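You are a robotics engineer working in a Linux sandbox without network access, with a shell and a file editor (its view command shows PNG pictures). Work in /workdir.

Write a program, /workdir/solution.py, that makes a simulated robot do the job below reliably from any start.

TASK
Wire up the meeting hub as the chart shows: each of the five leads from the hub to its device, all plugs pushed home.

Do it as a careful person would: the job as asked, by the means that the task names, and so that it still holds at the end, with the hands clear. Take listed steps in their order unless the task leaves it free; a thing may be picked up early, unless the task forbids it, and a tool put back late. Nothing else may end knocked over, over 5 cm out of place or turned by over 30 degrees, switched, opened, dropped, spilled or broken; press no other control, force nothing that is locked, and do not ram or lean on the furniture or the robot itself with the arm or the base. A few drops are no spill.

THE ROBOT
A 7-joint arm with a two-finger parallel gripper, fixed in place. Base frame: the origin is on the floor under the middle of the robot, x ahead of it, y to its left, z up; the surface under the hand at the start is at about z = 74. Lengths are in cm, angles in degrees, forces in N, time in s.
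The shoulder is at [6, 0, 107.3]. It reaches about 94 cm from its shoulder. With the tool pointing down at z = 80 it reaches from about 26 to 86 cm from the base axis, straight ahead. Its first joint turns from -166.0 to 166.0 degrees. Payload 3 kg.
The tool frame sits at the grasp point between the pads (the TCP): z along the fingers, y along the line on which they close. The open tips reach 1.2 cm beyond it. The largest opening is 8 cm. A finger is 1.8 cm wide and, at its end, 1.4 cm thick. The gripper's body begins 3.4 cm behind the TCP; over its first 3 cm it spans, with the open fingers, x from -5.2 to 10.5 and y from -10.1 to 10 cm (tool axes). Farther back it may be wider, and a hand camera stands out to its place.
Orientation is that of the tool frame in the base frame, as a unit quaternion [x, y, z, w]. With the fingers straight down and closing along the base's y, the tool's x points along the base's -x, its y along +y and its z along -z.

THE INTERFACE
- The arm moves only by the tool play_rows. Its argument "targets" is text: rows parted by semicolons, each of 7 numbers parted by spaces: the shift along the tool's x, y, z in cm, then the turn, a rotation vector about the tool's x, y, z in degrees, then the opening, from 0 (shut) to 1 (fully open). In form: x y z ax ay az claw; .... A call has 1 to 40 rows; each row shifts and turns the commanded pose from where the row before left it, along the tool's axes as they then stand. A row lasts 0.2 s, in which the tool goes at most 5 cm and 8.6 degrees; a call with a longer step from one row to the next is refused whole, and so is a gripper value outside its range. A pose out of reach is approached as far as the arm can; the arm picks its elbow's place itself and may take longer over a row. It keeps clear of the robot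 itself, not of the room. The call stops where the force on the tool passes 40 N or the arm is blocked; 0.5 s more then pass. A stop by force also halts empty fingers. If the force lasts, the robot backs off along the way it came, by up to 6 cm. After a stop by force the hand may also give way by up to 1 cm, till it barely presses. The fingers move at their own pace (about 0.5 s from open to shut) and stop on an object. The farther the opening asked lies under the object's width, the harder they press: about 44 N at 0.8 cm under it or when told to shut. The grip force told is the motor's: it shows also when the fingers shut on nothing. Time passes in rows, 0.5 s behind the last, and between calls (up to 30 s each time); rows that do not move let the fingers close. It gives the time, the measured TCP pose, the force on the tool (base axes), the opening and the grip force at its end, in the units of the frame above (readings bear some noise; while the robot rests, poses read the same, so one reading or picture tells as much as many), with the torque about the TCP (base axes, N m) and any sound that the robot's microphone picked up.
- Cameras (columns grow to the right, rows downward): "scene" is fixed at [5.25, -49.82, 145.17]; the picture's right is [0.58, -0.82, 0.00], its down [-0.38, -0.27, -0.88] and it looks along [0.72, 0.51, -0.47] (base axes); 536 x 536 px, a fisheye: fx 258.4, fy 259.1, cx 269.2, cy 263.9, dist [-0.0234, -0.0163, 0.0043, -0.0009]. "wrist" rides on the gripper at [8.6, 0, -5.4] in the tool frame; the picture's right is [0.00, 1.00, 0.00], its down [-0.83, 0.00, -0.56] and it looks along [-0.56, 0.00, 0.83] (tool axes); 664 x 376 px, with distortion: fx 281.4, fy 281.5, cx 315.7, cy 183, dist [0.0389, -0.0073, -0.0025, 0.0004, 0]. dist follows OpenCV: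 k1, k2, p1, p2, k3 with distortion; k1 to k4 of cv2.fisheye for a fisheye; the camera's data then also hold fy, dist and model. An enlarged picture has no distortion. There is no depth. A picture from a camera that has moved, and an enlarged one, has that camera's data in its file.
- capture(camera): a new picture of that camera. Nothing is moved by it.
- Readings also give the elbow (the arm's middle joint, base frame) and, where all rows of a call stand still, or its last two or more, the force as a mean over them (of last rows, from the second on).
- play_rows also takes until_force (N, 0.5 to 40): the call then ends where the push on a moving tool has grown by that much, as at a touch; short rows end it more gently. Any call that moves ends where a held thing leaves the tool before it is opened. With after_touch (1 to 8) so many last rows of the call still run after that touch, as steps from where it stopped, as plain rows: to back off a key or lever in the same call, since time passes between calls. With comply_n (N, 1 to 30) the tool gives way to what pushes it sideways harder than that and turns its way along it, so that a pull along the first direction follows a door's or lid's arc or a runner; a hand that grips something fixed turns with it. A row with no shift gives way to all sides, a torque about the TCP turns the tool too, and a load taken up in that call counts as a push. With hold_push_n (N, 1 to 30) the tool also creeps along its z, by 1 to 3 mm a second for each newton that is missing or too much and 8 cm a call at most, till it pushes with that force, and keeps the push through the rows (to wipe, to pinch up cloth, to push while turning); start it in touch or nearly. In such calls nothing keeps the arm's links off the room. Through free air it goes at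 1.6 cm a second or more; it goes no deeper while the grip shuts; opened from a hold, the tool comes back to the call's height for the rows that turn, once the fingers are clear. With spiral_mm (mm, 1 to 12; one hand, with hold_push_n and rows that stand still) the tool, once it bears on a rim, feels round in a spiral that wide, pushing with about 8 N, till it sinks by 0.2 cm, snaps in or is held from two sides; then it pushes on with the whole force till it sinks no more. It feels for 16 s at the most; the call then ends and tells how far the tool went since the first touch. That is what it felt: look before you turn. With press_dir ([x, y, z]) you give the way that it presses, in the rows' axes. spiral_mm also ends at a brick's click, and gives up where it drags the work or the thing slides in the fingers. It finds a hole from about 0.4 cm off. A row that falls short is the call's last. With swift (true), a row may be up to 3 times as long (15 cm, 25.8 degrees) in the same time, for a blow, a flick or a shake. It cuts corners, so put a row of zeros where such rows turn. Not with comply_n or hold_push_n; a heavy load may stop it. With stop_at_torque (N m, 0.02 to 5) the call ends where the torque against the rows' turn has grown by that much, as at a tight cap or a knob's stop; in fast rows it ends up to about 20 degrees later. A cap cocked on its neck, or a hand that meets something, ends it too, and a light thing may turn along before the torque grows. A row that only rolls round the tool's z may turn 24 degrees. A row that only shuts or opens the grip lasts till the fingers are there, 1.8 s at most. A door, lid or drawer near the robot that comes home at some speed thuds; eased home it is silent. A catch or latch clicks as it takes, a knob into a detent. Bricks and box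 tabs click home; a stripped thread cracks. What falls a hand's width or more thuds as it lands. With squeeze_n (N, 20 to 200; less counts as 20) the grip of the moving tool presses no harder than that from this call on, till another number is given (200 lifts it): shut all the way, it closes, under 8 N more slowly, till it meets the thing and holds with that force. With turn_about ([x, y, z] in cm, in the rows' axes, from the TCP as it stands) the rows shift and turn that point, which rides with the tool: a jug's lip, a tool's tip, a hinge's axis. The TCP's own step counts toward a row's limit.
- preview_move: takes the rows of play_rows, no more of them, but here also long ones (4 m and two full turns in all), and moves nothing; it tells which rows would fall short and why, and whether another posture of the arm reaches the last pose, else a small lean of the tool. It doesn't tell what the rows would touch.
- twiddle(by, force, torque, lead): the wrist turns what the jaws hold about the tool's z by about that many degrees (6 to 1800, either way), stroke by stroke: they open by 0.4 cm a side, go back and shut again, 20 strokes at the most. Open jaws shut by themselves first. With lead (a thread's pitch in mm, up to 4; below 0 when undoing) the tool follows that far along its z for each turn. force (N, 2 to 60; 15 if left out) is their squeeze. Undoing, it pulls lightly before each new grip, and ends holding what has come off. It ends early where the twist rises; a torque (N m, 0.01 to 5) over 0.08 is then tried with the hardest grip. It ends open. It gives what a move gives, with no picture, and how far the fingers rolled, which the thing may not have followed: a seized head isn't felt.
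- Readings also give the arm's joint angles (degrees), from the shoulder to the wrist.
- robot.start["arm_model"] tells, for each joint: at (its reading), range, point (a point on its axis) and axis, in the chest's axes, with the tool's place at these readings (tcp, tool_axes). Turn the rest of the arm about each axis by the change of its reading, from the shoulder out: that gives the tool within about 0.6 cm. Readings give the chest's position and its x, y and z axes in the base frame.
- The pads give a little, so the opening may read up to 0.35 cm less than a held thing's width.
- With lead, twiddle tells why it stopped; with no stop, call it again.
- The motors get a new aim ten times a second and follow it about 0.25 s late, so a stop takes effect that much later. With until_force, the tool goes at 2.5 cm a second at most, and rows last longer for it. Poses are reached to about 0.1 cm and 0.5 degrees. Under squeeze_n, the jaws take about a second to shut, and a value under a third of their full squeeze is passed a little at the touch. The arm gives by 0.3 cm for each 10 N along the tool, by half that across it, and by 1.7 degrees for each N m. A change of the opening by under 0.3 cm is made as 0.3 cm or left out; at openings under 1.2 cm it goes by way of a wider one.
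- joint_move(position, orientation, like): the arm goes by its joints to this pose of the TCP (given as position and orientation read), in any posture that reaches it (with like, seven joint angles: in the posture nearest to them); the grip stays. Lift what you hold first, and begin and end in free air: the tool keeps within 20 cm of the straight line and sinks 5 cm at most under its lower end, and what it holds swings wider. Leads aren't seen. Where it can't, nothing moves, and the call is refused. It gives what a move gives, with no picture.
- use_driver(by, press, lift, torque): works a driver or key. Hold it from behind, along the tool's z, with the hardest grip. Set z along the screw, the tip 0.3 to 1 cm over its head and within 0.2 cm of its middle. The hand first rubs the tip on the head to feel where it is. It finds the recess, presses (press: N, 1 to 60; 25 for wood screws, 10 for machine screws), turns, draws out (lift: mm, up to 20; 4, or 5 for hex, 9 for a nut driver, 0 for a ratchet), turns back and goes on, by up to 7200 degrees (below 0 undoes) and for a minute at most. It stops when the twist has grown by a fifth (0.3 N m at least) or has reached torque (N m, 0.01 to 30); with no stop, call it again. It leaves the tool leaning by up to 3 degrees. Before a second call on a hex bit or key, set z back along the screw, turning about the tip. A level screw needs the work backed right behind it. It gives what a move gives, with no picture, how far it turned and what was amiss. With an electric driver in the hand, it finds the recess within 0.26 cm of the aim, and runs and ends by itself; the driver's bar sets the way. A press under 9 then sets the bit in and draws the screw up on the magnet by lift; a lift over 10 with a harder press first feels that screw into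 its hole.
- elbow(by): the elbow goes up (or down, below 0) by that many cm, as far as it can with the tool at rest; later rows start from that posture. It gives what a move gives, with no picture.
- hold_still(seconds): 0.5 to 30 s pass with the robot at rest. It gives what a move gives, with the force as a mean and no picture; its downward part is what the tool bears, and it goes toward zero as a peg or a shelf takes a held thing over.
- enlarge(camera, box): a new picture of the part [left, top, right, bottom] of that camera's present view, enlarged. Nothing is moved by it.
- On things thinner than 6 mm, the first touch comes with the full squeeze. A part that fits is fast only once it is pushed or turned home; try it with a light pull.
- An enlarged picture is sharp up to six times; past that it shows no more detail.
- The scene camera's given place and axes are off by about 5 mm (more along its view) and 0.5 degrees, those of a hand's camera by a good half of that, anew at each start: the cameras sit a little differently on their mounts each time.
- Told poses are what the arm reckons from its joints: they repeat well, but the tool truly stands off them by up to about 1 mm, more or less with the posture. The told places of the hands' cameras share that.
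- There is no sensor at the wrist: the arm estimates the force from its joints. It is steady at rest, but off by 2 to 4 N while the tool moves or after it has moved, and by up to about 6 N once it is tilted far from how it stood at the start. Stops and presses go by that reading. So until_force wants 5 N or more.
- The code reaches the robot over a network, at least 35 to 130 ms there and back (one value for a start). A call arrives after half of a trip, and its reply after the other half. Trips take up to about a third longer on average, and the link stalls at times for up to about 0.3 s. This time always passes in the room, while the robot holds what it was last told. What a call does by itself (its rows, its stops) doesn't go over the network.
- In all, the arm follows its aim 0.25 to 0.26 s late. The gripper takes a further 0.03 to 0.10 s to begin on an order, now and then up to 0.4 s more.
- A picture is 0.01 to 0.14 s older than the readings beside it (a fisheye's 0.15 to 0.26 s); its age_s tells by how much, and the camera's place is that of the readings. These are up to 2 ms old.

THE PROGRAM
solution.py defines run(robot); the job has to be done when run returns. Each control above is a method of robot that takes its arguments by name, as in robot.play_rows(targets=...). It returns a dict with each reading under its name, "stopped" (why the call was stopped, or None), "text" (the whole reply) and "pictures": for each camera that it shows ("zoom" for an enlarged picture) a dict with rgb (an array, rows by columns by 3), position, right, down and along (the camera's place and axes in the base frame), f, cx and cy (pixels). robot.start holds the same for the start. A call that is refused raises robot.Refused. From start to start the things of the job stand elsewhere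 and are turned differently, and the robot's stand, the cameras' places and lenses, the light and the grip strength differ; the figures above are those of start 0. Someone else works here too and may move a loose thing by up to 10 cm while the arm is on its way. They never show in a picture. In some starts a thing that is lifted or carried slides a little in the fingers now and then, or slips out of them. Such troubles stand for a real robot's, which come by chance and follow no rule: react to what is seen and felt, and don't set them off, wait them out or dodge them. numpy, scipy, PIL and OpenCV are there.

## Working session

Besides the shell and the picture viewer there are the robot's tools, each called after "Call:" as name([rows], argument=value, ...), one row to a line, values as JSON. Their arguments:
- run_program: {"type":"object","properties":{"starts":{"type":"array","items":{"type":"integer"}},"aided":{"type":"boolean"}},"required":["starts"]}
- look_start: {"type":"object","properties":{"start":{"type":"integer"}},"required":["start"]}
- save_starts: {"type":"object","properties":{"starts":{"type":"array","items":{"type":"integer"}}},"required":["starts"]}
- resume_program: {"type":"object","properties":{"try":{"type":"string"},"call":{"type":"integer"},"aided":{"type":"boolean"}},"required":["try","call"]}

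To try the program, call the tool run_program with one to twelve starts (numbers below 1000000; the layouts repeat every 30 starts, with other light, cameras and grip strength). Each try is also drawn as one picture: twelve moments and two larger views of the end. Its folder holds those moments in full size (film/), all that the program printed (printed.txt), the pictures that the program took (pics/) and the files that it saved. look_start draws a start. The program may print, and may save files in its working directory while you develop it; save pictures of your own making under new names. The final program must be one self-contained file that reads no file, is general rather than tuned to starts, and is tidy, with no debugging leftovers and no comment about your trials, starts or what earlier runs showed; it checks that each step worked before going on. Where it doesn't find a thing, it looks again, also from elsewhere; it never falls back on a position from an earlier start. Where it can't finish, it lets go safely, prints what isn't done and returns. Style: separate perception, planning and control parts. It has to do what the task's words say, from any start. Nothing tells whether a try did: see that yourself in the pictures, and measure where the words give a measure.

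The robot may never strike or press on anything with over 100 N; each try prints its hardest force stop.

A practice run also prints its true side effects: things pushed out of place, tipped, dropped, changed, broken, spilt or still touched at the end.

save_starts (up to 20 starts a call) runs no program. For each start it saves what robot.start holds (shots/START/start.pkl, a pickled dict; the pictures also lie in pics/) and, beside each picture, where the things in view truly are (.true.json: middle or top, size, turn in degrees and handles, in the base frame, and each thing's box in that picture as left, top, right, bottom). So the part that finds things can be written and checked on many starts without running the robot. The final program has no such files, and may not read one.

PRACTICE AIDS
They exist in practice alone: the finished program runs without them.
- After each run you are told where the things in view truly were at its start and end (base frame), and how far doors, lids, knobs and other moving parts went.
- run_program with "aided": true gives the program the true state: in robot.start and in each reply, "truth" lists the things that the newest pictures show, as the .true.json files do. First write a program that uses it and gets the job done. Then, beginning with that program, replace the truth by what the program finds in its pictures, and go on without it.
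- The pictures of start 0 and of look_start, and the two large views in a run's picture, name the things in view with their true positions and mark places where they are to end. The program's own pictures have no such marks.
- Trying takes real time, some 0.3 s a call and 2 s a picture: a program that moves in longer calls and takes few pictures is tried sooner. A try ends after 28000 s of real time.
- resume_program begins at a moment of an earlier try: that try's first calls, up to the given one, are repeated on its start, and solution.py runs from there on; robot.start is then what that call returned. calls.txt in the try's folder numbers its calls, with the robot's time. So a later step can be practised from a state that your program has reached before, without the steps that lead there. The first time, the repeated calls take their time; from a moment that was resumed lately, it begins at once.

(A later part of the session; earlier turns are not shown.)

```bash
cd /workdir && cat src/f_control.py src/g_job.py
```

```text
# ======================================================================================
# Control
# ======================================================================================

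class Arm:
    """Moves the robot and takes its pictures, in the bench frame."""

    FULL_OPENING = 8.0
    ROW_TURN = 7.5
    ROWS_A_CALL = 40

    def __init__(self, robot):
        self.robot = robot
        self.reading = robot.start
        self.bench = Pose()             # the bench frame in the base frame
        self.mount = Pose()             # the true camera in the told camera's axes
        self.aim = self.pose            # the commanded pose
        self.opening = self.width       # the commanded opening
        self.sounds = []
        self.lens = View.of(robot.start["pictures"]["wrist"])
        self.told_camera = self.pose.inverse() @ self.lens.camera

    @property
    def pose(self):
        return self.bench.inverse() @ Pose(
            np.array(self.reading["position"], float),
            Rotation.from_quat(self.reading["orientation"]).as_matrix())

    @property
    def width(self):
        return float(self.reading["gripper_width"])

    @property
    def force(self):
        return np.array(self.reading["wrist_force"], float) @ self.bench.axes

    @property
    def camera_on_tool(self):
        return self.told_camera @ self.mount

    def move_bench(self, pose):
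        """Make `pose`, given in the present bench frame, the new bench frame."""
        self.bench, self.aim = self.bench @ pose, pose.inverse() @ self.aim

    def look(self, at=None):
        """A picture from the hand camera; enlarged on the points `at` if there are any."""
        if at is None:
            picture = self.robot.capture(camera="wrist")["pictures"]["wrist"]
        else:
            pixels = replace(self.lens, camera=self.pose @ self.camera_on_tool).project(at)
            size = np.array(self.lens.rgb.shape[1::-1])
            low = np.clip(pixels.min(axis=0), 0, size - 40)
            high = np.clip(pixels.max(axis=0), low + 40, size)
            picture = self.robot.enlarge(camera="wrist",
                                         box=[int(v) for v in (*low, *high)])["pictures"]["zoom"]
        view = View.of(picture)
        return replace(view, camera=self.bench.inverse() @ view.camera @ self.mount)

    def _rows(self, way, step, turn_step=ROW_TURN):
        rows, pose = [], self.aim
        for goal in way:
            spin = Rotation.from_matrix(pose.axes.T @ goal.axes).as_rotvec(degrees=True)
            count = max(1, int(np.ceil(max(np.linalg.norm(goal.at - pose.at) / step,
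                                           np.linalg.norm(spin) / turn_step))))
            shift = (goal.at - pose.at) / count
            for _ in range(count):
                rows.append([*(shift @ pose.axes), *(spin / count)])
                pose = pose @ small_pose(rows[-1])
        return rows, pose

    def _text(self, rows):
        claw = float(np.clip(self.opening / self.FULL_OPENING, 0, 1))
        return "; ".join(" ".join(f"{v:.4f}" for v in (*row, claw)) for row in rows)

    def _take(self, reading):
        self.reading = reading
        self.sounds += [line for line in reading["text"].splitlines() if line.startswith("heard")]

    def play(self, way, step=4.0, rest=0, **options):
        """Go through poses, `step` cm a row, then `rest` rows. Tells why it stopped, or None."""
        rows, end = self._rows(way, step)
        rows += [[0.0] * 6] * rest
        for first in range(0, len(rows), self.ROWS_A_CALL):
            self._take(self.robot.play_rows(
                targets=self._text(rows[first:first + self.ROWS_A_CALL]), **options))
            if self.reading["stopped"]:
                self.aim = self.pose
                return self.reading["stopped"]
        self.aim = end
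        return None

    def move(self, *way, step=4.0, rest=1, **options):
        """Go through poses in free air; raises Trouble if the last one isn't reached."""
        stopped = self.play(way, step, rest, **options)
        if stopped or np.linalg.norm(self.pose.at - way[-1].at) > 0.8:
            self.aim = self.pose
            raise Trouble(stopped or "a pose was not reached")

    def can_reach(self, *way):
        rows, _ = self._rows(way, step=400.0, turn_step=180.0)
        return "would fall short" not in self.robot.preview_move(targets=self._text(rows))["text"]

    def travel(self, goal):
        """Go to a pose from carrying height or above, round the devices."""
        self.move(*way_past_row(self.aim, goal))

    def settle(self, goal):
        """Go to a pose nearby and take out what the servos leave."""
        self.move(goal, step=1.5)
        for _ in range(2):
            miss = goal.at - self.pose.at
            if np.linalg.norm(miss) < 0.07:
                break
            self.move(self.aim.shifted(0.8 * miss))

    def grip(self, opening, **options):
        self.opening = opening
        self.play([], rest=3, **options)



# ======================================================================================
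# The job
# ======================================================================================

class Job:
    MOST_ROUNDS = 40

    def __init__(self, robot):
        self.arm = Arm(robot)
        self.sockets = []
        self.setbacks = Counter()       # failed attempts for each socket
        self.holding = None             # the grasp by which something is in the fingers
        self.table_z = 0.0              # where the fingers last felt the table

    # ---- getting to know the bench

    def find_row(self):
        """Look round from above till all sockets are seen; sets the bench frame."""
        arm, plates = self.arm, []
        first = np.clip(heading_of(arm.pose.at), 0, 50)
        for radius, height, lean in ((44, 28, 12), (36, 30, 18), (50, 30, 5)):
            for heading in first + np.array([0, -35, 35, -70, 70]):
                ahead, left = direction(heading), direction(heading + 90)
                arm.move(Pose(radius * ahead + (TABLE_Z + height) * Z, hand_axes(heading, lean)))
                for side in (-35, 0, 35):
                    middle = (radius + 22) * ahead + side * left + (TABLE_Z + SOCKET_HEIGHT) * Z
                    plates += find_plates(arm.look(rectangle(middle, ahead, left, (32, 44))),
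                                          TABLE_Z)
                row = line_up(plates)
                if len(row) == 2 * len(LEADS):
                    return self.set_bench(row)
        raise Trouble("the ten sockets were not found")

    def set_bench(self, plates):
        places = np.array([p.at for p in plates])
        bench = Pose(places.mean(axis=0) - SOCKET_HEIGHT * Z, row_axes(places, plates[0].heading))
        self.arm.move_bench(bench)
        return [Pose(bench.local(place)) for place in places]

    def calibrate(self, hub):
        """Learn how the camera sits on the hand by seeing the hub's plates from many sides."""
        arm, sightings, middle = self.arm, [], np.mean([p.at for p in hub], axis=0)
        for aside, *stance in ((0, 40, 10, 0, 0), (0, 32, 10, 0, 55), (14, 30, 5, 0, 0),
                               (0, 23, 20, -33, 0), (0, 20, 25, 0, 0), (0, 23, 20, 33, 0),
                               (-14, 30, 5, 0, 0), (0, 32, 10, 0, -55)):
            try:
                arm.travel(viewpoint(arm.camera_on_tool, middle + aside * Y, *stance))
            except Trouble:
                continue
            view = arm.look(rectangle(middle, Y, Z, (24, 5)))
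            plates = [measure_plate(view, guess, 1.3) for guess in hub]
            sightings += [(view.camera, i, view.camera.local(plate.at))
                          for i, plate in enumerate(plates) if plate]
        if len(sightings) < 3 * len(hub):
            raise Trouble("the hub's sockets could not be measured")
        arm.mount, miss = calibrate_mount(sightings, [p.at for p in hub])
        note('mount', len(sightings), arm.mount.at.round(2), Rotation.from_matrix(arm.mount.axes).as_rotvec(degrees=True).round(2), round(miss, 3))

    def study_socket(self, guess, on_hub):
        arm = self.arm
        for lean, heading in ((18, 0), (8, 15), (8, -15)):
            arm.travel(viewpoint(arm.camera_on_tool, guess.at, 21, lean, heading))
            view = arm.look(rectangle(guess.at + 0.6 * Z, Y, Z, (7.5, 5.5)))
            plate = measure_plate(view, guess, 1.3)
            label = socket_label(view, plate) if plate else None
            if label is not None:
                return Socket(plate, hole_kind(view, plate), label, on_hub)
        raise Trouble("a socket could not be made out")

    def study_sockets(self):
        row = self.find_row()
        hub = hub_among(row)
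        self.calibrate([row[i] for i in hub])
        self.sockets = [self.study_socket(plate, i in hub) for i, plate in enumerate(row)]
        for socket, plate in zip(self.sockets, self.set_bench([s.plate for s in self.sockets])):
            socket.plate = plate
        note('bench', self.arm.bench.at.round(2), round(self.arm.bench.heading, 2), np.ptp([s.plate.at for s in self.sockets], axis=0).round(2))

    def read_chart(self):
        """Give each socket its lead, by the words at the two ends of the chart's lines."""
        arm = self.arm
        groups = [[s for s in self.sockets if s.on_hub == on_hub] for on_hub in (True, False)]
        words = [{colour: [] for colour in COLOURS} for _ in groups]
        middle = np.mean([s.plate.at[1] for s in groups[0]])
        for aside, height in ((0, 33), (14, 33), (-14, 33), (7, 27), (-7, 27), (28, 33), (-28, 33)):
            arm.travel(Pose(np.array([-12, middle + aside, height]), hand_axes(0, 28)))
            region = patch(np.array([14, middle + aside, 13]), -Y, -Z, (90, 32), 0.1)
            lines = chart_lines(arm.look(), region)
            if not lines:
                continue
            ends = np.concatenate(list(lines.values()))
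            view = arm.look(np.vstack([ends + 14 * Y + 3 * Z, ends - 14 * Y - 3 * Z]))
            for colour, line in chart_lines(view, region).items():
                for seen, readings in zip(words, chart_labels(view, *line)):
                    seen[colour] += readings
            leads = [match_labels(seen, group) for seen, group in zip(words, groups)]
            note('chart', len(lines), [l and ''.join(c[0] for c in l) for l in leads])
            if all(leads):
                for socket, colour in zip(sum(groups, []), sum(leads, [])):
                    socket.colour = colour
                return
        raise Trouble("the chart could not be read")

    # ---- looking at the leads

    def go_to_first(self, poses):
        """Travel to the first of some poses that the arm reaches."""
        for pose in poses:
            if self.arm.can_reach(*way_past_row(self.arm.aim, pose)):
                return self.arm.travel(pose)
        raise Trouble("a place is out of reach")

    def survey(self, shift=0.0):
        """Map the table from a line of stations along the row."""
        arm = self.arm
        left, right = self.sockets[0].plate.at[1], self.sockets[-1].plate.at[1]
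        table = TableMap(right - 22, left + 22)
        stations = np.linspace(right + 3, left + 1, 5) + shift
        arm.opening = Arm.FULL_OPENING
        for y in stations if arm.pose.at[1] < 0 else stations[::-1]:
            self.go_to_first(lookouts(arm.camera_on_tool, np.array([-10, y, 0]), 33, -12))
            table.add(arm.look())
        return table

    def look_closely(self, table, end):
        """Look straight down on an end, and bring the map and the end up to date."""
        arm, middle = self.arm, np.array([min(end.place[0] - 1, -6), end.place[1], 0])
        self.go_to_first(lookouts(arm.camera_on_tool, middle + 11 * X, 37, -16))
        table.add(arm.look(rectangle(middle, X, Y, (15, 26))), overrule=True)
        near = [p for p in find_plugs(table, end.socket.colour, slack=0.25)
                if np.linalg.norm(p.at - end.place) < 3 and p.at[0] < -1.9]
        if near:
            plug = min(near, key=lambda p: np.linalg.norm(p.at - end.place))
            return LooseEnd(end.socket, plug.at, plug)
        return LooseEnd(end.socket, end.place)

    # ---- handling

    def can_take(self, grasp):
        above = Pose(np.r_[grasp.pose.at[:2], CARRY_HEIGHT], grasp.pose.axes)
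        return self.arm.can_reach(*way_past_row(self.arm.aim, above), grasp.pose)

    def lower_fingers(self, grasp):
        """Bring the open fingers down; unless cords lie under them, till they feel the table."""
        arm = self.arm
        goal = grasp.pose.shifted(self.table_z * Z)
        arm.move(goal.shifted(1.7 * Z))
        arm.play([goal.shifted(0.4 * Z)], step=0.5, rest=1, until_force=7)
        if arm.pose.at[2] > goal.at[2] + 0.65:
            raise Trouble("the fingers came down on something")
        if grasp.gap:
            arm.play([goal], step=0.25, rest=1, until_force=7)
        elif arm.play([goal.shifted(-0.6 * Z)], step=0.2, until_force=6):
            felt = arm.pose.at[2] - grasp.pose.at[2]
            note('felt', round(felt, 2), arm.force.round(1))
            self.table_z = float(np.clip(felt, -0.3, 0.2))
        arm.aim = Pose(np.r_[goal.at[:2], arm.pose.at[2]], goal.axes)

    def take(self, grasp, width, squeeze):
        """Lower the fingers round something and close them on it."""
        arm = self.arm
        arm.opening = grasp.opening
        arm.travel(Pose(np.r_[grasp.pose.at[:2], CARRY_HEIGHT], grasp.pose.axes))
        arm.look()
        self.lower_fingers(grasp)
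        self.holding = grasp
        arm.grip(0, squeeze_n=squeeze)
        note('grip', arm.width, (arm.pose.at - grasp.pose.at).round(2), arm.force.round(1), arm.reading['joint angles'])
        if not width - 0.33 < arm.width < width + 0.1:
            raise Trouble(f"the fingers closed to {arm.width} cm, not on what was meant")

    def let_go(self):
        """Open the fingers a little and rise to carrying height."""
        arm = self.arm
        arm.aim = arm.pose
        arm.grip(max(arm.width + 0.9, 1.5))
        self.holding = None
        self.rise()

    def rise(self):
        arm = self.arm
        if arm.pose.at[2] < CARRY_HEIGHT - 0.5:
            clear = arm.aim.shifted(1.8 * Z)
            back = max(intrusion(clear) + 1.0, 0)
            arm.move(clear, Pose(np.r_[clear.at[:2] - (back, 0), CARRY_HEIGHT + 1], clear.axes),
                     step=1.5)

    def pick_plug(self, end, grasp):
        """Take a plug, draw it out from whatever lies near its tip, and lift it.
        Gives its expected pose in the tool frame."""
        arm = self.arm
        self.take(grasp, end.socket.kind.width, squeeze=200)
        heading = wrapped(grasp.pose.heading + 180)
        ahead = (end.plug.at - arm.pose.at) @ end.plug.axes[:, 0]
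        held = grasp.pose.inverse() @ Pose(
            grasp.pose.at * [1, 1, 0] + end.plug.at[2] * Z + ahead * direction(heading),
            turn(Z, heading))
        drawn = arm.aim.shifted(0.25 * Z - grasp.slide_back * direction(heading))
        drawn = drawn.shifted(-max(intrusion(drawn) + 0.5, 0) * X)
        arm.move(drawn, Pose(np.r_[drawn.at[:2], CARRY_HEIGHT], drawn.axes), step=1.0)
        return held

    def measure_held(self, socket, held):
        """Where the plug now sits in the fingers."""
        arm = self.arm
        if arm.width < socket.kind.width - 0.4:
            raise Trouble("the plug slipped out of the fingers")
        guess = arm.pose @ held
        view = arm.look(guess.place(2.0 * plug_corners(socket.kind)))
        plug = find_held_plug(view, socket.colour, guess)
        if plug is None:
            raise Trouble("the plug is not seen as it should sit in the fingers")
        note('held', guess.local(plug.at).round(2), Rotation.from_matrix(guess.axes.T @ plug.axes).as_rotvec(degrees=True).round(1), arm.width)
        held = arm.camera_on_tool @ view.camera.inverse() @ plug
        if abs(lean_for(held) - socket.lean) > 13:
            raise Trouble("the plug sits askew in the fingers")
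        return held

    def aim_at(self, socket, held):
        """Measure socket and plug from close by. Gives the plug in the tool frame and the tool
        pose at which it is home."""
        arm = self.arm
        taken = [s.plate.at[1] - socket.plate.at[1] for s in self.sockets if s.filled]
        side = -np.sign(min(taken, key=abs, default=1.0))
        plate = None
        for aside in (5.8 * side, -5.8 * side):
            home = tool_pose_to_seat(socket.seat, held)
            arm.travel(home.shifted([-4.5, aside, 3.5]))
            plate = measure_plate(arm.look(rectangle(socket.plate.at, Y, Z, (5, 4))),
                                  socket.plate, 0.6, depth_doubt=0.01)
            if plate:
                break
        note('plate', plate and (plate.at - socket.plate.at).round(2))
        held = self.measure_held(socket, held)
        return held, tool_pose_to_seat(replace(socket, plate=plate or socket.plate).seat, held)

    def push_home(self, socket, home):
        """Bring the tip into the hole and push till it snaps. Tells whether it did."""
        arm, tip = self.arm, socket.kind.tip

        def gap():
            return home.at[0] - arm.pose.at[0]

        before = home.shifted(-(tip + 0.6) * X)
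        arm.move(before.shifted([-1, 0, 3]), before.shifted(-0.5 * X), step=2.0, rest=0)
        arm.settle(before)
        arm.look(arm.pose.place(rectangle(Z, X, Y, (4, 5))))
        arm.sounds.clear()
        way_in = arm.aim.shifted((tip + 0.6) * X)
        stopped = arm.play([way_in], step=0.3, until_force=8)
        note('in', round(gap(), 2), (arm.pose.at - home.at).round(2), arm.force.round(1), arm.sounds)
        if stopped and gap() > tip - 0.25:
            arm.play([], rest=2, hold_push_n=12, spiral_mm=4,
                     press_dir=list(map(float, X @ arm.aim.axes)))
            arm.aim = arm.pose
            note('spiral', round(gap(), 2), (arm.pose.at - home.at).round(2), arm.force.round(1), arm.reading['text'][-300:])
        for _ in range(9):
            push = -arm.force[0]
            if push > 30 or (arm.sounds and push > 12):
                break
            if arm.play([arm.aim.shifted(np.clip((33 - push) / 45, 0.12, 0.45) * X)], step=0.25,
                        rest=1):
                break
            note('push', round(gap(), 2), arm.force.round(1), arm.sounds)
        return any("snap" in sound for sound in arm.sounds)

    def plug_in(self, end, grasp):
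        arm, socket = self.arm, end.socket
        held = self.pick_plug(end, grasp)
        for _ in range(3):
            held, home = self.aim_at(socket, held)
            if not socket.on_hub and intrusion(home) > 0.1:
                raise Trouble("the plug is held too short for this socket")
            if self.push_home(socket, home):
                socket.filled = True
                self.relax()
                self.let_go()
                arm.look(rectangle(socket.plate.at - 2 * X, X, Y, (6, 6)))
                return
            arm.move(arm.pose.shifted(-3.5 * X), step=0.5)
            self.rise()
        raise Trouble("the plug did not go home")

    def relax(self):
        """Take the push off before the fingers open."""
        arm = self.arm
        arm.play([arm.aim.shifted(-0.8 * (arm.aim.at[0] - arm.pose.at[0]) * X)], rest=1)

    def drag_clear(self, table, end):
        """Pinch the cord behind a plug that can't be taken, and draw the plug onto free table."""
        arm, colour = self.arm, end.socket.colour
        anchors = [s.seat.at for s in self.sockets if s.colour == colour and s.filled]
        way = Cord(table, colour).way_from(end.place)
        for pinch, length, toward_end in cord_pinches(table, colour, way, bool(anchors))[:8]:
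            goal = drag_goal(table, end, pinch, length, toward_end, anchors)
            if goal and self.can_take(pinch):
                break
        else:
            raise Trouble("the cord can't be pinched anywhere")
        note('drag', length, pinch.pose.at.round(1), round(toward_end), goal.at.round(1), round(wrapped(goal.heading + 180)))
        self.take(pinch, CORD_WIDTH, squeeze=20)
        arm.move(arm.aim.shifted(1.3 * Z), goal.shifted(1.3 * Z), step=0.5, until_force=12)
        arm.play([goal.shifted(0.3 * Z)], step=0.5, until_force=7)
        self.let_go()

    def put_down(self, table, colour):
        """Lay what is in the fingers on the table, or just let go where it already lies there."""
        arm = self.arm
        if self.holding and arm.width > 0.7 and arm.pose.at[2] > self.holding.pose.at[2] + 0.8:
            if arm.pose.at[2] < CARRY_HEIGHT - 0.5:
                arm.move(arm.pose.shifted(-3 * X), step=0.5)
                self.rise()
            spot = free_spot(table, colour, arm.pose.at)
            above = Pose(spot + CARRY_HEIGHT * Z, arm.aim.axes)
            arm.travel(above)
            arm.play([Pose(spot + self.holding.pose.at[2] * Z, above.axes)], step=0.5,
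                     until_force=7)
        self.let_go()

    # ---- the order of things

    def next_end(self, table):
        """The loose end that is easiest to deal with now."""
        def effort(end):
            grasps = plug_grasps(table, end.plug, end.socket) if end.plug else []
            return ((grasps[0].cost if grasps else 6.0) + 2.5 * self.setbacks[end.socket]
                    + abs(end.place[1] - end.socket.plate.at[1]) / 50)

        return min(loose_ends(table, self.sockets), key=effort, default=None)

    def work_on(self, table, end):
        end = self.look_closely(table, end)
        grasps = plug_grasps(table, end.plug, end.socket) if end.plug else []
        grasp = next((g for g in grasps[:6] if self.can_take(g)), None)
        note('END', end.socket, end.place.round(1), end.plug and round(end.plug.heading), len(grasps), grasp and '%.1f open %.1f gap %.1f' % (grasp.cost, grasp.opening, grasp.gap))
        try:
            if grasp:
                self.plug_in(end, grasp)
            else:
                self.drag_clear(table, end)
        except Trouble as trouble:
            print(f"Trouble with {end.socket}: {trouble}")
            note('TROUBLE', trouble)
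            self.setbacks[end.socket] += 1
            self.put_down(table, end.socket.colour)

    def wire_up(self):
        shift = 0.0
        for _ in range(self.MOST_ROUNDS):
            if all(s.filled for s in self.sockets):
                return
            table = self.survey(shift)
            end = self.next_end(table)
            if end:
                self.work_on(table, end)
            else:
                shift = -8.0 if shift > 0 else 8.0


def run(robot):
    job = Job(robot)
    try:
        job.study_sockets()
        job.read_chart()
        job.wire_up()
        job.survey()
    except Trouble as trouble:
        print(f"Stopped: {trouble}")
    for socket in job.sockets:
        if not socket.filled:
            print(f"Not done: {socket}")
```

View /workdir/start0/pics/000_scene.png

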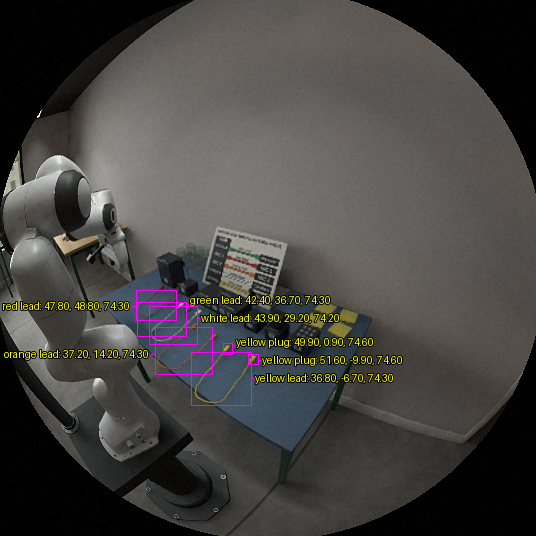

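```bash
cd /workdir && ls runs; ls runs/011_start132 runs/011_start132/pics | head -30; du -sh runs; cat runs/011_start132/notes.txt | cut -c1-200 | head -150; nproc; free -g
```

```text
002_start1
004_start0
005_start0
006_start0
007_start121
007_start123
007_start125
007_start129
007_start132
007_start137
007_start139
007_start140
007_start143
007_start144
007_start146
007_start149
008_start132
008_start143
009_start132
010_start132
011_start132
011_start143
runs/011_start132:
calls.txt
film.png
notes.txt
printed.txt
replies.txt
solution.py
232M	runs
[20 20s] mount 40 [-0.13 -0.04  0.11] [ 0.2  -0.13 -0.48] 0.014
[40 37s] bench [50.24 53.1  73.74] 45.08 [ 0.1  78.63  0.1 ]
[43 41s] chart 4 ['growy', 'growy']
[62 58s] END the orange lead at the hub [-7.8  2.2  0.6] 1 42 0.0 open 2.3 gap 0.0
[67 65s] felt 0.46 [-0.6 -0.3  0. ]
[68 66s] grip 1.12 [ 0.07 -0.08  0.48] [-1.1 -0.6  0.1] [-86.4, -49.3, 144.1, 114.1, 70.1, 21.5, -40.3]
[71 70s] plate [ 0.01 -0.04  0.41]
[72 70s] fit 0.62
[72 70s] held [ 0.01 -0.13 -0.15] [-0.2  0.3  0. ] 1.12
[76 76s] in 0.25 [-0.25  0.08 -0.08] [-1.5 -0.2 -1.1] []
[77 77s] push 0.2 [-13.8  -0.6   2.1] []
[78 78s] push -0.25 [-15.5   0.8   3.4] ['heard: snap']
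[101 96s] END the yellow lead at its device [-13.2 -36.2   0.6] -37 28 1.0 open 2.6 gap 0.0
[106 102s] felt 0.44 [-1.6  0.1  1.1]
[107 104s] grip 1.42 [-0.04  0.04  0.44] [-1.4 -0.4  1.4] [-117.7, -54.0, 142.2, 111.2, 103.8, 13.8, -64.9]
[110 109s] plate [ 0.01 -0.15  0.43]
[111 109s] fit 0.63
[111 109s] held [ 0.07 -0.01 -0.2 ] [-0.1  0.2 -0.5] 1.42
[117 115s] in 0.92 [-0.92 -0.06 -0.1 ] [-1.7 -0.6 -1.3] []
[118 116s] push 0.91 [-14.3   2.    0.4] []
[119 118s] push 0.9 [-26.5   4.9   2.1] []
[120 118s] push 0.9 [-30.1   6.8   1.3] []
[126 125s] plate None
[127 125s] fit 0.6
[127 125s] held [ 0.06  0.01 -0.02] [-0.8 -1.   0.6] 1.42
[133 132s] in 0.76 [-0.76  0.02  0.11] [-0.1  0.5 -1.2] []
[134 133s] push 0.69 [-13.8   3.5   3.5] []
[135 135s] push 0.68 [-24.7   6.5   5.1] []
[136 136s] push 0.15 [-12.4   1.8   2.5] []
[137 137s] push 0.13 [-25.6   4.7   4.9] []
[138 138s] push 0.05 [-28.    5.4   5.7] []
[139 139s] push 0.03 [-30.6   6.5   6.1] []
[145 146s] plate None
[146 146s] fit 0.76
[146 146s] held [ 0.02 -0.05  0.11] [ 0.7 -5.6 -0.3] 1.42
[146 146s] TROUBLE the plug is held too short for this socket
[169 167s] END the green lead at the hub [-13.6  14.2   0.6] -36 42 0.0 open 2.3 gap 0.0
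[174 173s] felt 0.35 [-1.8 -0.8  1.3]
[175 174s] grip 1.12 [0.04 0.04 0.36] [-1.  -0.3  0.6] [-52.3, -64.8, 123.9, 115.6, 71.1, 36.3, 20.2]
[178 179s] plate [0.01 0.21 0.32]
[179 179s] fit 0.64
[179 179s] held [ 0.06  0.01 -0.2 ] [-0.3  0.   0. ] 1.12
[183 184s] in 0.16 [-0.16 -0.08 -0.06] [-8.7 -1.3 -0.9] []
[184 185s] push -0.25 [-10.6  -2.    0.3] ['heard: snap']
[185 186s] push -0.39 [-21.1  -3.2   3. ] ['heard: snap']
[208 205s] END the orange lead at its device [-6.8 -8.9  0.6] 5 28 0.0 open 2.3 gap 0.0
[213 211s] felt 0.46 [-5.4  0.7  5.5]
[214 213s] grip 1.1 [0.15 0.15 0.46] [-1.2 -0.4  0. ] [-92.3, -51.8, 139.8, 114.1, 110.1, 23.6, -87.8]
[219 218s] plate [0.01 0.14 0.29]
[220 218s] fit 0.61
[220 218s] held [ 0.08 -0.02 -0.19] [ 0.   0.4 -0.1] 1.1
[225 224s] in 0.22 [-0.22 -0.08 -0.04] [ 0.4 -2.  -1.2] []
[226 225s] push 0.18 [-12.2  -1.3   0.4] []
[227 227s] push -0.13 [-17.8  -0.8   0.7] []
[228 228s] push -0.4 [-20.9  -0.5   1.1] ['heard: snap']
[251 248s] END the white lead at the hub [-5.7  8.3  0.5] -10 34 0.0 open 2.8 gap 0.0
[256 254s] felt 0.4 [-1.4 -1.   1.4]
[257 255s] grip 1.61 [0.14 0.13 0.41] [-1.3 -0.6  0.6] [-66.3, -68.1, 124.3, 106.1, 81.2, 38.2, -20.8]
[260 259s] plate [0.   0.01 0.3 ]
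[261 259s] fit 0.55
[261 259s] held [-0.07 -0.04 -0.23] [ 0.4 -1.   0.4] 1.61
[266 265s] in 0.26 [-0.26  0.03 -0.01] [ 1.6  0.3 -0.1] []
[267 266s] push 0.16 [-9.1  0.4  2.3] []
[268 267s] push -0.28 [-11.7  -0.2   2. ] ['heard: snap']
[269 269s] push -0.28 [-26.4   0.5   4.8] ['heard: snap']
[292 288s] END the green lead at its device [-7.  23.   0.6] -33 20 0.0 open 2.3 gap 0.0
[297 296s] felt 0.4 [-2.4 -0.1  0.5]
[298 297s] grip 1.12 [ 0.13 -0.04  0.4 ] [-1.8 -0.1  0.1] [-54.0, -73.4, 125.0, 99.2, 52.8, 30.3, 42.7]
[301 302s] plate [0.01 0.2  0.41]
[302 302s] fit 0.51
[302 302s] fit 0.54
[302 302s] held [ 0.47 -0.04 -0.27] [ 0.1 -1.8 -1.1] 1.12
[307 309s] in 0.04 [-0.04 -0.04  0.02] [-6.3 -1.1  0.5] []
[308 310s] push -0.16 [-12.6  -3.1   1.9] []
[309 312s] push -0.33 [-24.1  -5.4   2.9] []
[314 317s] plate [0.01 0.23 0.42]
[315 317s] fit 0.53
[315 317s] fit 0.57
[315 317s] held [-0.05 -0.   -0.2 ] [-0.3 10.7  0.1] 1.12
[319 324s] in 0.66 [-0.66  0.05 -0.02] [-1.8  0.2 -0.1] []
[320 325s] push 0.65 [-16.3  -3.2   1.5] []
[321 326s] push 0.63 [-23.5  -5.6   1.5] []
[322 327s] push 0.57 [-29.1  -7.2  -0.2] []
[323 328s] push 0.55 [-31.   -7.   -1.5] []
[327 334s] plate [0.01 0.23 0.39]
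[328 334s] fit 0.47
[328 334s] fit 0.53
[328 334s] held [-0.46 -0.04  0.29] [ -0.8 -13.4  -0. ] 1.12
[328 334s] TROUBLE the plug is held too short for this socket
[351 357s] END the yellow lead at the hub [ -6.3 -27.6   0.6] -3 42 1.0 open 2.6 gap 0.0
[356 363s] felt 0.5 [-1.3 -0.1  1.1]
[357 364s] grip 1.43 [-0.29  0.16  0.51] [-1.6  0.   1. ] [-116.6, -53.4, 142.7, 105.3, 73.2, 30.1, -65.1]
[360 370s] plate [ 0.   -0.1   0.43]
[361 370s] fit 0.73
[361 370s] held [ 0.07 -0.03 -0.24] [-0.1  0.7  0.1] 1.43
[367 376s] in 0.94 [-0.94 -0.04  0.01] [-2.   0.  -1.3] []
[368 377s] push 0.94 [-16.6  -0.    2. ] []
[369 378s] push 0.92 [-28.3   0.7   4.4] []
[370 380s] push 0.87 [-30.8   1.    3.9] []
[374 385s] plate [ 0.   -0.08  0.41]
[375 385s] fit 0.75
[375 385s] held [-0.01 -0.02  0.  ] [ 0.  -2.  -0.3] 1.43
[379 390s] in 0.69 [-0.69  0.08 -0.02] [-0.8  1.2  0.1] []
[380 391s] push 0.34 [-5.4  1.9 -0.1] []
[381 392s] push 0.16 [-13.7   2.6   1.8] []
[382 393s] push -0.19 [-16.9   2.6   0.3] []
[383 394s] push -0.43 [-21.2   2.6   1.5] ['heard: snap']
[407 413s] END the red lead at the hub [-7.9 34.3  0.6] -23 36 0.0 open 2.3 gap 0.0
[412 418s] felt 0.46 [-2.1 -0.1  0.5]
[413 420s] grip 1.12 [ 0.18 -0.07  0.47] [-1.8  0.1  0. ] [-57.4, -76.2, 123.8, 81.5, 58.5, 47.5, 35.3]
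[416 424s] plate [0.01 0.18 0.3 ]
[417 424s] fit 0.66
[417 424s] held [-0.02 -0.02 -0.26] [ 0.  -0.5  0.2] 1.12
[422 430s] in 0.12 [-0.12 -0.07 -0.11] [-2.1 -0.1 -2. ] []
[423 432s] push 0.0 [-13.4  -1.8   0.8] []
[424 433s] push -0.32 [-16.9  -2.9  -0.4] ['heard: snap']
[447 452s] END the white lead at its device [-8.8 -3.1  0.5] 11 28 0.7 open 2.4 gap 0.0
[452 459s] felt 0.43 [-1.  -1.6  0.3]
[453 460s] grip 1.61 [0.09 0.14 0.43] [-1.  -1.6 -0.3] [-86.4, -49.2, 140.3, 117.9, 113.4, 23.2, -93.0]
[456 465s] plate [ 0.01 -0.08  0.34]
[457 465s] fit 0.4
[457 465s] fit 0.4
[457 465s] TROUBLE the plug is not seen as it should sit in the fingers
[480 491s] END the yellow lead at its device [ -5.4 -32.    0.6] -29 10 1.5 open 2.2 gap 0.0
[485 498s] felt 0.38 [-1.8 -0.5  0.5]
[486 500s] grip 1.42 [-0.01  0.03  0.38] [-1.7 -0.7 -0.2] [-102.9, -70.3, 126.0, 103.2, 103.0, 30.7, -52.5]
[489 505s] plate [ 0.01 -0.1   0.36]
[490 505s] fit 0.62
[490 505s] held [ 0.04  0.01 -0.21] [ 0.2 -0.2 -0.3] 1.42
[494 510s] in 0.41 [-0.41  0.09 -0.06] [ 0.9 -0.2 -1.3] []
[495 511s] push 0.31 [-7.3  3.  -1.9] []
[496 512s] push 0.15 [-17.    6.    1.3] []
[497 513s] push -0.19 [-16.6   5.3  -0.3] []
[498 514s] push -0.37 [-21.9   7.2   0.7] ['heard: snap']
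[523 531s] END the green lead at its device [-6.3 44.9  0.6] 59 4 4.5 open 3.6 gap 0.5
[529 539s] grip 1.14 [ 0.4  -0.11  0.12] [-1.3 -0.4  2.6] [-58.2, -81.9, 124.8, 72.1, 86.9, 35.3, -34.4]
[532 544s] plate [0.01 0.19 0.37]
[533 544s] fit 0.4
[533 544s] fit 0.4
[533 544s] TROUBLE the plug is not seen as it should sit in the fingers
[557 570s] END the red lead at its device [-7.  41.2  0.6] 25 24 0.0 open 2.3 gap 0.0
[562 576s] felt 0.5 [-0.8  0.2  0. ]
[563 577s] grip 1.1 [-0.02  0.04  0.51] [-0.2  0.5  0.7] [-62.0, -70.2, 139.4, 82.1, 69.4, 21.8, -23.6]
[566 581s] plate [0.01 0.21 0.3 ]
[567 581s] fit 0.55
[567 581s] held [ 0.04  0.02 -0.2 ] [ 0.3 -0.4  0.4] 1.1
[572 587s] in 0.23 [-0.23 -0.08 -0.01] [-2.5 -0.5 -0.3] []
[573 588s] push 0.06 [-13.5  -2.6   2. ] []
[574 590s] push -0.21 [-17.6  -3.9   2.5] []
[575 591s] push -0.45 [-19.5  -5.    2.9] ['heard: snap']
2
               total        used        free      shared  buff/cache   available
Mem:               3           0           3           0           0           3
Swap:              0           0           0ls: cannot access 'runs/011_start132/pics': No such file or directory
```

```bash
cd /workdir && for r in 008_start132 008_start143 009_start132 010_start132 011_start143; do echo == $r; ls runs/$r; grep -E "mount|bench|plate|felt|held" runs/$r/notes.txt | cut -c1-120 | head -22; done; cat dev/t6.py dev/t7.py
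```

```text
== 008_start132
calls.txt
film.png
log.pkl
notes.txt
printed.txt
replies.txt
solution.py
[18 16s] mount [-0.18   0.115 -0.095] [ 0.3  -0.04 -0.44] 0.018371662979803638
== 008_start143
calls.txt
film.png
log.pkl
notes.txt
printed.txt
replies.txt
solution.py
[18 19s] mount [ 0.475 -0.302 -0.166] [ 0.14 -0.52  0.12] 0.014307348090003474
== 009_start132
calls.txt
film.png
log.pkl
notes.txt
printed.txt
replies.txt
solution.py
[20 19s] mount 40 [-0.16 -0.    0.1 ] [ 0.22 -0.05 -0.48] 0.01
[40 36s] plates [[0.05, 40.5, 2.89], [-0.01, 25.54, 2.91], [-0.04, 11.87, 2.97], [-0.05, 7.47, 2.98], [0.0, 3.09, 2.94],
[83 81s] plate [0.   0.   0.01]
[84 81s] held 0.59 [ 0.41 -0.03 -0.4 ] [-0.1  0.7  0. ] 1.1
[115 123s] plate [ 0.03 -0.08  0.08]
[116 123s] held 0.57 [ 0.78 -0.03 -0.49] [-0.2 -1.6 -1.3] 1.42
[151 166s] plate [0.   0.04 0.02]
[152 166s] held 0.59 [ 0.15  0.01 -0.32] [-0.4  1.8  0.7] 1.1
[184 207s] plate [ 0.03 -0.05  0.01]
[185 207s] held 0.42 [ 0.2  -0.06 -0.4 ] [ 1.7 -0.1 -1.3] 1.1
[221 251s] plate None
[222 251s] held 0.45 [-0.02 -0.05  0.02] [ -0.1 -18.8  -0.7] 1.61
[241 290s] plate None
[242 290s] held 0.43 [-0.31 -0.    0.35] [ 0.8 -7.4  0.8] 1.61
[258 310s] plate None
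[259 310s] held 0.42 [-0.17 -0.01 -0.52] [ 0.1 30.6 -0.1] 1.61
[296 360s] plate [-0.   -0.02 -0.01]
[297 360s] held 0.55 [ 0.85 -0.06 -0.45] [-1.  -1.1 -1.5] 1.1
== 010_start132
calls.txt
film.png
printed.txt
solution.py
== 011_start143
calls.txt
film.png
notes.txt
printed.txt
replies.txt
solution.py
[20 21s] mount 40 [ 0.31 -0.52 -0.51] [-0.15 -0.15 -0.05] 0.012
[40 39s] bench [67.99  2.   73.77] 0.1 [7.000e-02 7.864e+01 7.000e-02]
[67 67s] felt 0.28 [ 0.2 -0.   1.2]
[71 72s] plate [ 0.   -0.34  0.05]
[72 72s] held [-0.09  0.04 -0.36] [-0.2 -1.   0.4] 1.62
[108 109s] felt 0.32 [0.  1.1 1.4]
[112 114s] plate [ 0.01 -0.16  0.14]
[113 114s] held [ 0.48  0.06 -0.36] [-0.2 -1.5  0.2] 1.11
[151 157s] felt 0.34 [ 0.2 -0.3  0.5]
[155 162s] plate [-0.   -0.23  0.1 ]
[156 162s] held [-0.06  0.08 -0.29] [-0.2  0.4 -0.3] 1.11
[194 202s] felt 0.27 [-1.1  0.5  1.2]
[198 208s] plate [-0.   -0.29 -0.07]
[227 239s] felt 0.29 [-0.  -0.3  0.3]
[231 245s] plate [ 0.   -0.25  0.14]
[232 245s] held [-0.05  0.03 -0.29] [ 0.3 -0.  -0.4] 1.11
[268 282s] felt 0.27 [-0.1  0.5  1.4]
[272 288s] plate [ 0.   -0.34 -0.05]
[273 288s] held [ 0.05  0.06 -0.29] [ 0.   0.4 -0.8] 1.11
[309 328s] felt 0.3 [0.5 1.4 1.4]
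[313 334s] plate [-0.01 -0.3  -0.01]
[314 334s] held [-0.03  0.06 -0.25] [ 0.1 -0.3  0.3] 1.43
from lib import *
import time
np.set_printoptions(precision=2,suppress=True,linewidth=150)
log=load(rundir('/workdir/runs/009_start132'))
for i,c,lean,b in ((44,'orange',15,2.1),(55,'yellow',28,2.75),(66,'green',15,2.1),(77,'orange',28,2.75),(89,'white',15,2.1),(107,'green',28,2.75)):
    e=log[i]; v=e['view']; k=LEADS[c]
    held=Pose(np.array([0,0,finger_height(lean)+0.45]),hand_axes(0,lean)).inverse()@Pose(np.array([b-1.5,0,k.height/2]))
    for d in ([0,0,0,0,0,0],[0,0.15,0.35,0,0,0],[0.5,0,0.5,0,8,0]):
        g=e['tool']@held; t0=time.time()
        p=find_held_plug(v,c,g@small_pose(d))
        print(c,p and (g.local(p.at),Rotation.from_matrix(g.axes.T@p.axes).as_rotvec(degrees=True)),round(time.time()-t0,1))
from lib import *
import lib
np.set_printoptions(precision=2,suppress=True,linewidth=150)
log=load(rundir(sys.argv[1])); ims=[]
L=[]
for e in [e for e in log if e['name']=='study_socket'][2:5]:
    v=e['view']; p=measure_plate(v,find_plates(v,0)[int(np.argmin([np.linalg.norm(v.project(q.at)-[332,150]) for q in find_plates(v,0)]))],1.0); L.append(socket_label(v,p))
L=np.array(L)
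w0=word_in
def wi(g,gr):
    ims.append(np.dstack([np.uint8(np.clip(g*1.5,0,255))]*2+[np.uint8(np.clip(g*1.5+40*gr,0,255))])); return w0(g,gr)
lib.word_in=wi
for e in [e for e in log if e['name']=='read_chart'][1:6:2]:
    v=e['view']; region=patch(np.array([14,v.camera.at[1],13]),-Y,-Z,(90,32),0.1); lines=chart_lines(v,region)
    for c in ('green','red','orange'):
        if c in lines: print(c,[None if x is None else (L@x).round(2).tolist() for x in chart_labels(v,*lines[c])])
mont(ims,'/workdir/tmp/m.png',6)grep: runs/010_start132/notes.txt: No such file or directory
```

```bash
cd /workdir && diff runs/009_start132/solution.py runs/011_start132/solution.py | head -230
```

```text
10a11
> from itertools import product
39c40
< SOCKET_HEIGHT = 3.0     # above the table
---
> SOCKET_HEIGHT = 3.2     # above the table
281a283
>         weights = np.minimum(steepness / (np.percentile(steepness, 70) + 1e-6), 1)[good]
287,289c289,294
<         numbers = least_squares(lambda trial: np.r_[misses(trial), (trial - start) / spread],
<                                 numbers, loss="cauchy", f_scale=max(0.7, reach / 6),
<                                 x_scale=spread).x
---
>         def costs(trial):
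>             scale = max(0.7, reach / 6)
>             robust = scale * np.sqrt(np.log1p((misses(trial) / scale) ** 2))
>             return np.r_[weights * robust * np.sign(misses(trial)), (trial - start) / spread]
> 
>         numbers = least_squares(costs, numbers, x_scale=spread, max_nfev=15).x
418,419c423,425
<     """The words in the dark fields at the left and the right end of a line on the chart."""
<     length, words = np.linalg.norm(right - left), []
---
>     """The words in the dark fields at the left and the right end of a line on the chart. Each
>     is read at many slants, since the chart may lean."""
>     length, words = np.linalg.norm(right - left), ([], [])
421,429c427,437
<     for centre in (left - 0.33 * length * along, right + 0.33 * length * along):
<         grey = view.sample(view.grey, patch(centre, along, -Z, (0.66 * length, 0.17 * length),
<                                             length / 400))
<         dark = np.uint8(grey < np.mean(np.percentile(grey, (10, 97))))
<         contours = cv2.findContours(dark, cv2.RETR_EXTERNAL, cv2.CHAIN_APPROX_SIMPLE)[0]
<         ground = np.zeros_like(dark)
<         if contours:
<             cv2.fillConvexPoly(ground, cv2.convexHull(max(contours, key=cv2.contourArea)), 1)
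<         words.append(word_in(grey, cv2.erode(ground, np.ones((9, 9))) > 0))
---
>     for readings, centre in zip(words, (left - 0.33 * length * along, right + 0.33 * length * along)):
>         for slant in np.linspace(-0.6, 0.6, 13):
>             grey = view.sample(view.grey, patch(centre, along, slant * along - Z,
>                                                 (0.66 * length, 0.17 * length), length / 400))
>             dark = np.uint8(grey < np.mean(np.percentile(grey, (10, 97))))
>             contours = cv2.findContours(dark, cv2.RETR_EXTERNAL, cv2.CHAIN_APPROX_SIMPLE)[0]
>             ground = np.zeros_like(dark)
>             if contours:
>                 cv2.fillConvexPoly(ground, cv2.convexHull(max(contours, key=cv2.contourArea)), 1)
>             word = word_in(grey, cv2.erode(ground, np.ones((9, 9))) > 0)
>             readings += [] if word is None else [word]
620c628
<     radius = 0.15
---
>     radius = 0.24
633c641
<     return 100 * np.maximum(lead, 0) / (red + green + blue + 60)
---
>     return 100 * np.maximum(lead, 0) / (red + green + blue + 35)
636c644
< def fit_plug(view, colour, guess, spread, reaches):
---
> def fit_plug(view, image, kind, guess, spread):
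639c647
<     corners = plug_corners(LEADS[colour])
---
>     corners, pixels_per_cm = plug_corners(kind), view.focal[0] / view.camera.local(guess.at)[2]
656,657c664,665
<     numbers, share = fit_outline(view, colour_image(view, colour), outline, np.zeros(6),
<                                  np.array(spread), reaches)
---
>     numbers, share = fit_outline(view, image, outline, np.zeros(6), np.array(spread),
>                                  np.maximum(np.array([0.18, 0.08, 0.04]) * pixels_per_cm, 3))
660a669,686
> def find_held_plug(view, colour, guess):
>     """The pose of a plug between the fingers, which may have slid from `guess`; None if its
>     outline isn't there."""
>     image, best = colour_image(view, colour), (0.4, None)
>     for slides in (product((0,), (0, -0.25, 0.25), (0,)),
>                    product((0, -0.5, 0.5), (0, -0.3, 0.3, -0.6), (0, -10, 10))):
>         for ahead, up, pitch in slides:
>             plug, share = fit_plug(view, image, LEADS[colour],
>                                    guess @ small_pose([ahead, 0, up, 0, pitch, 0]),
>                                    [0.04, 0.2, 0.2, 0.7, 1.5, 0.7])
>             score = share - 0.1 * abs(guess.local(plug.at)[0]) - 0.04 * abs(pitch) / 10
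>             best = max(best, (score, plug), key=lambda option: option[0])
>         note('fit', round(best[0], 2))
>         if best[0] > 0.55:
>             break
>     return best[1]
> 
> 
717c743,744
<     slide_back: float = 0.0
---
>     gap: float = 0.0            # between the fingers and the table; 0 is a light touch
>     slide_back: float = 0.0     # how far to draw a plug back before it is lifted
752a780,786
> def lookouts(camera_on_tool, target, distance, lean):
>     """Tool poses that see `target` from above, the steepest first; the later ones need less
>     reach."""
>     return [viewpoint(camera_on_tool, target, distance, lean + more, heading)
>             for more, heading in ((0, 0), (8, 0), (16, 10), (24, 20), (32, 25))]
> 
> 
792,793c826,827
< def finger_height(lean, gap):
<     """The TCP's height at which the fingers stand `gap` over the table."""
---
> def finger_height(lean):
>     """The TCP's height at which the fingers touch the table."""
795c829
<     return FINGER_REACH * np.cos(lean) + PAD_HALF_WIDTH * abs(np.sin(lean)) + gap
---
>     return FINGER_REACH * np.cos(lean) + PAD_HALF_WIDTH * abs(np.sin(lean))
830,831c864,865
<                 pose = Pose(foot.at + Z * finger_height(lean, 0.55 if over_cords else 0.15),
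<                             hand_axes(heading, lean))
---
>                 gap = CORD_WIDTH if over_cords else 0.0
>                 pose = Pose(foot.at + Z * (finger_height(lean) + gap), hand_axes(heading, lean))
836c870
<                     grasps.append(Grasp(pose, 2 * half, cost, slide_back))
---
>                     grasps.append(Grasp(pose, 2 * half, cost, gap, slide_back))
874c908
<             pose = Pose(strand[10] + Z * finger_height(0, 0.08), hand_axes(heading, 0))
---
>             pose = Pose(strand[10] + Z * finger_height(0), hand_axes(heading, 0))
908a943,947
> def lean_for(held):
>     """The hand's lean at which a plug is level; `held` is its pose in the tool frame."""
>     return float(np.degrees(np.arctan2(held.axes[2, 0], -held.axes[0, 0])))
> 
> 
910,914c949,951
<     """The tool pose that brings a plug to its seat, level; `held` is its pose in the tool frame.
<     The pads keep it square, so only the lean is left to choose."""
<     ahead = held.axes[:, 0]
<     lean = np.degrees(np.arctan2(ahead[2], -ahead[0]))
<     axes = socket_seat.axes @ hand_axes(0, lean)
---
>     """The tool pose that brings a plug to its seat. The pads keep it square, so only the lean
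>     is left to choose."""
>     axes = socket_seat.axes @ hand_axes(0, lean_for(held))
976c1013
<     def _rows(self, way, step):
---
>     def _rows(self, way, step, turn_step=ROW_TURN):
981c1018
<                                            np.linalg.norm(spin) / self.ROW_TURN))))
---
>                                            np.linalg.norm(spin) / turn_step))))
1015a1053,1056
>     def can_reach(self, *way):
>         rows, _ = self._rows(way, step=400.0, turn_step=180.0)
>         return "would fall short" not in self.robot.preview_move(targets=self._text(rows))["text"]
> 
1046a1088
>         self.table_z = 0.0              # where the fingers last felt the table
1064c1106
<                     return self.set_bench(row, TABLE_Z)
---
>                     return self.set_bench(row)
1067c1109
<     def set_bench(self, plates, table_z):
---
>     def set_bench(self, plates):
1069c1111
<         bench = Pose(np.r_[places.mean(axis=0)[:2], table_z], row_axes(places, plates[0].heading))
---
>         bench = Pose(places.mean(axis=0) - SOCKET_HEIGHT * Z, row_axes(places, plates[0].heading))
1108,1109c1150
<         for socket, plate in zip(self.sockets,
<                                  self.set_bench([s.plate for s in self.sockets], 0.0)):
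---
>         for socket, plate in zip(self.sockets, self.set_bench([s.plate for s in self.sockets])):
1111c1152
<         note('plates', [s.plate.at.round(2).tolist() for s in self.sockets])
---
>         note('bench', self.arm.bench.at.round(2), round(self.arm.bench.heading, 2), np.ptp([s.plate.at for s in self.sockets], axis=0).round(2))
1128,1129c1169,1170
<                 for seen, word in zip(words, chart_labels(view, *line)):
<                     seen[colour] += [] if word is None else [word]
---
>                 for seen, readings in zip(words, chart_labels(view, *line)):
>                     seen[colour] += readings
1131c1172
<             note('chart', list(lines), leads)
---
>             note('chart', len(lines), [l and ''.join(c[0] for c in l) for l in leads])
1139a1181,1187
>     def go_to_first(self, poses):
>         """Travel to the first of some poses that the arm reaches."""
>         for pose in poses:
>             if self.arm.can_reach(*way_past_row(self.arm.aim, pose)):
>                 return self.arm.travel(pose)
>         raise Trouble("a place is out of reach")
> 
1145a1194
>         arm.opening = Arm.FULL_OPENING
1147,1148c1196
<             arm.opening = Arm.FULL_OPENING
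<             arm.travel(Pose(np.array([-18, y, 22]), hand_axes(0, -12)))
---
>             self.go_to_first(lookouts(arm.camera_on_tool, np.array([-10, y, 0]), 33, -12))
1154,1156c1202,1203
<         arm, axes = self.arm, hand_axes(0, -16)
<         middle = np.array([min(end.place[0] - 1, -6), end.place[1], 0])
<         arm.travel(Pose(middle + [-3, 0, 34] - axes @ arm.camera_on_tool.at, axes))
---
>         arm, middle = self.arm, np.array([min(end.place[0] - 1, -6), end.place[1], 0])
>         self.go_to_first(lookouts(arm.camera_on_tool, middle + 11 * X, 37, -16))
1166a1214,1233
>     def can_take(self, grasp):
>         above = Pose(np.r_[grasp.pose.at[:2], CARRY_HEIGHT], grasp.pose.axes)
>         return self.arm.can_reach(*way_past_row(self.arm.aim, above), grasp.pose)
> 
>     def lower_fingers(self, grasp):
>         """Bring the open fingers down; unless cords lie under them, till they feel the table."""
>         arm = self.arm
>         goal = grasp.pose.shifted(self.table_z * Z)
>         arm.move(goal.shifted(1.7 * Z))
>         arm.play([goal.shifted(0.4 * Z)], step=0.5, rest=1, until_force=7)
>         if arm.pose.at[2] > goal.at[2] + 0.65:
>             raise Trouble("the fingers came down on something")
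>         if grasp.gap:
>             arm.play([goal], step=0.25, rest=1, until_force=7)
>         elif arm.play([goal.shifted(-0.6 * Z)], step=0.2, until_force=6):
>             felt = arm.pose.at[2] - grasp.pose.at[2]
>             note('felt', round(felt, 2), arm.force.round(1))
>             self.table_z = float(np.clip(felt, -0.3, 0.2))
>         arm.aim = Pose(np.r_[goal.at[:2], arm.pose.at[2]], goal.axes)
```

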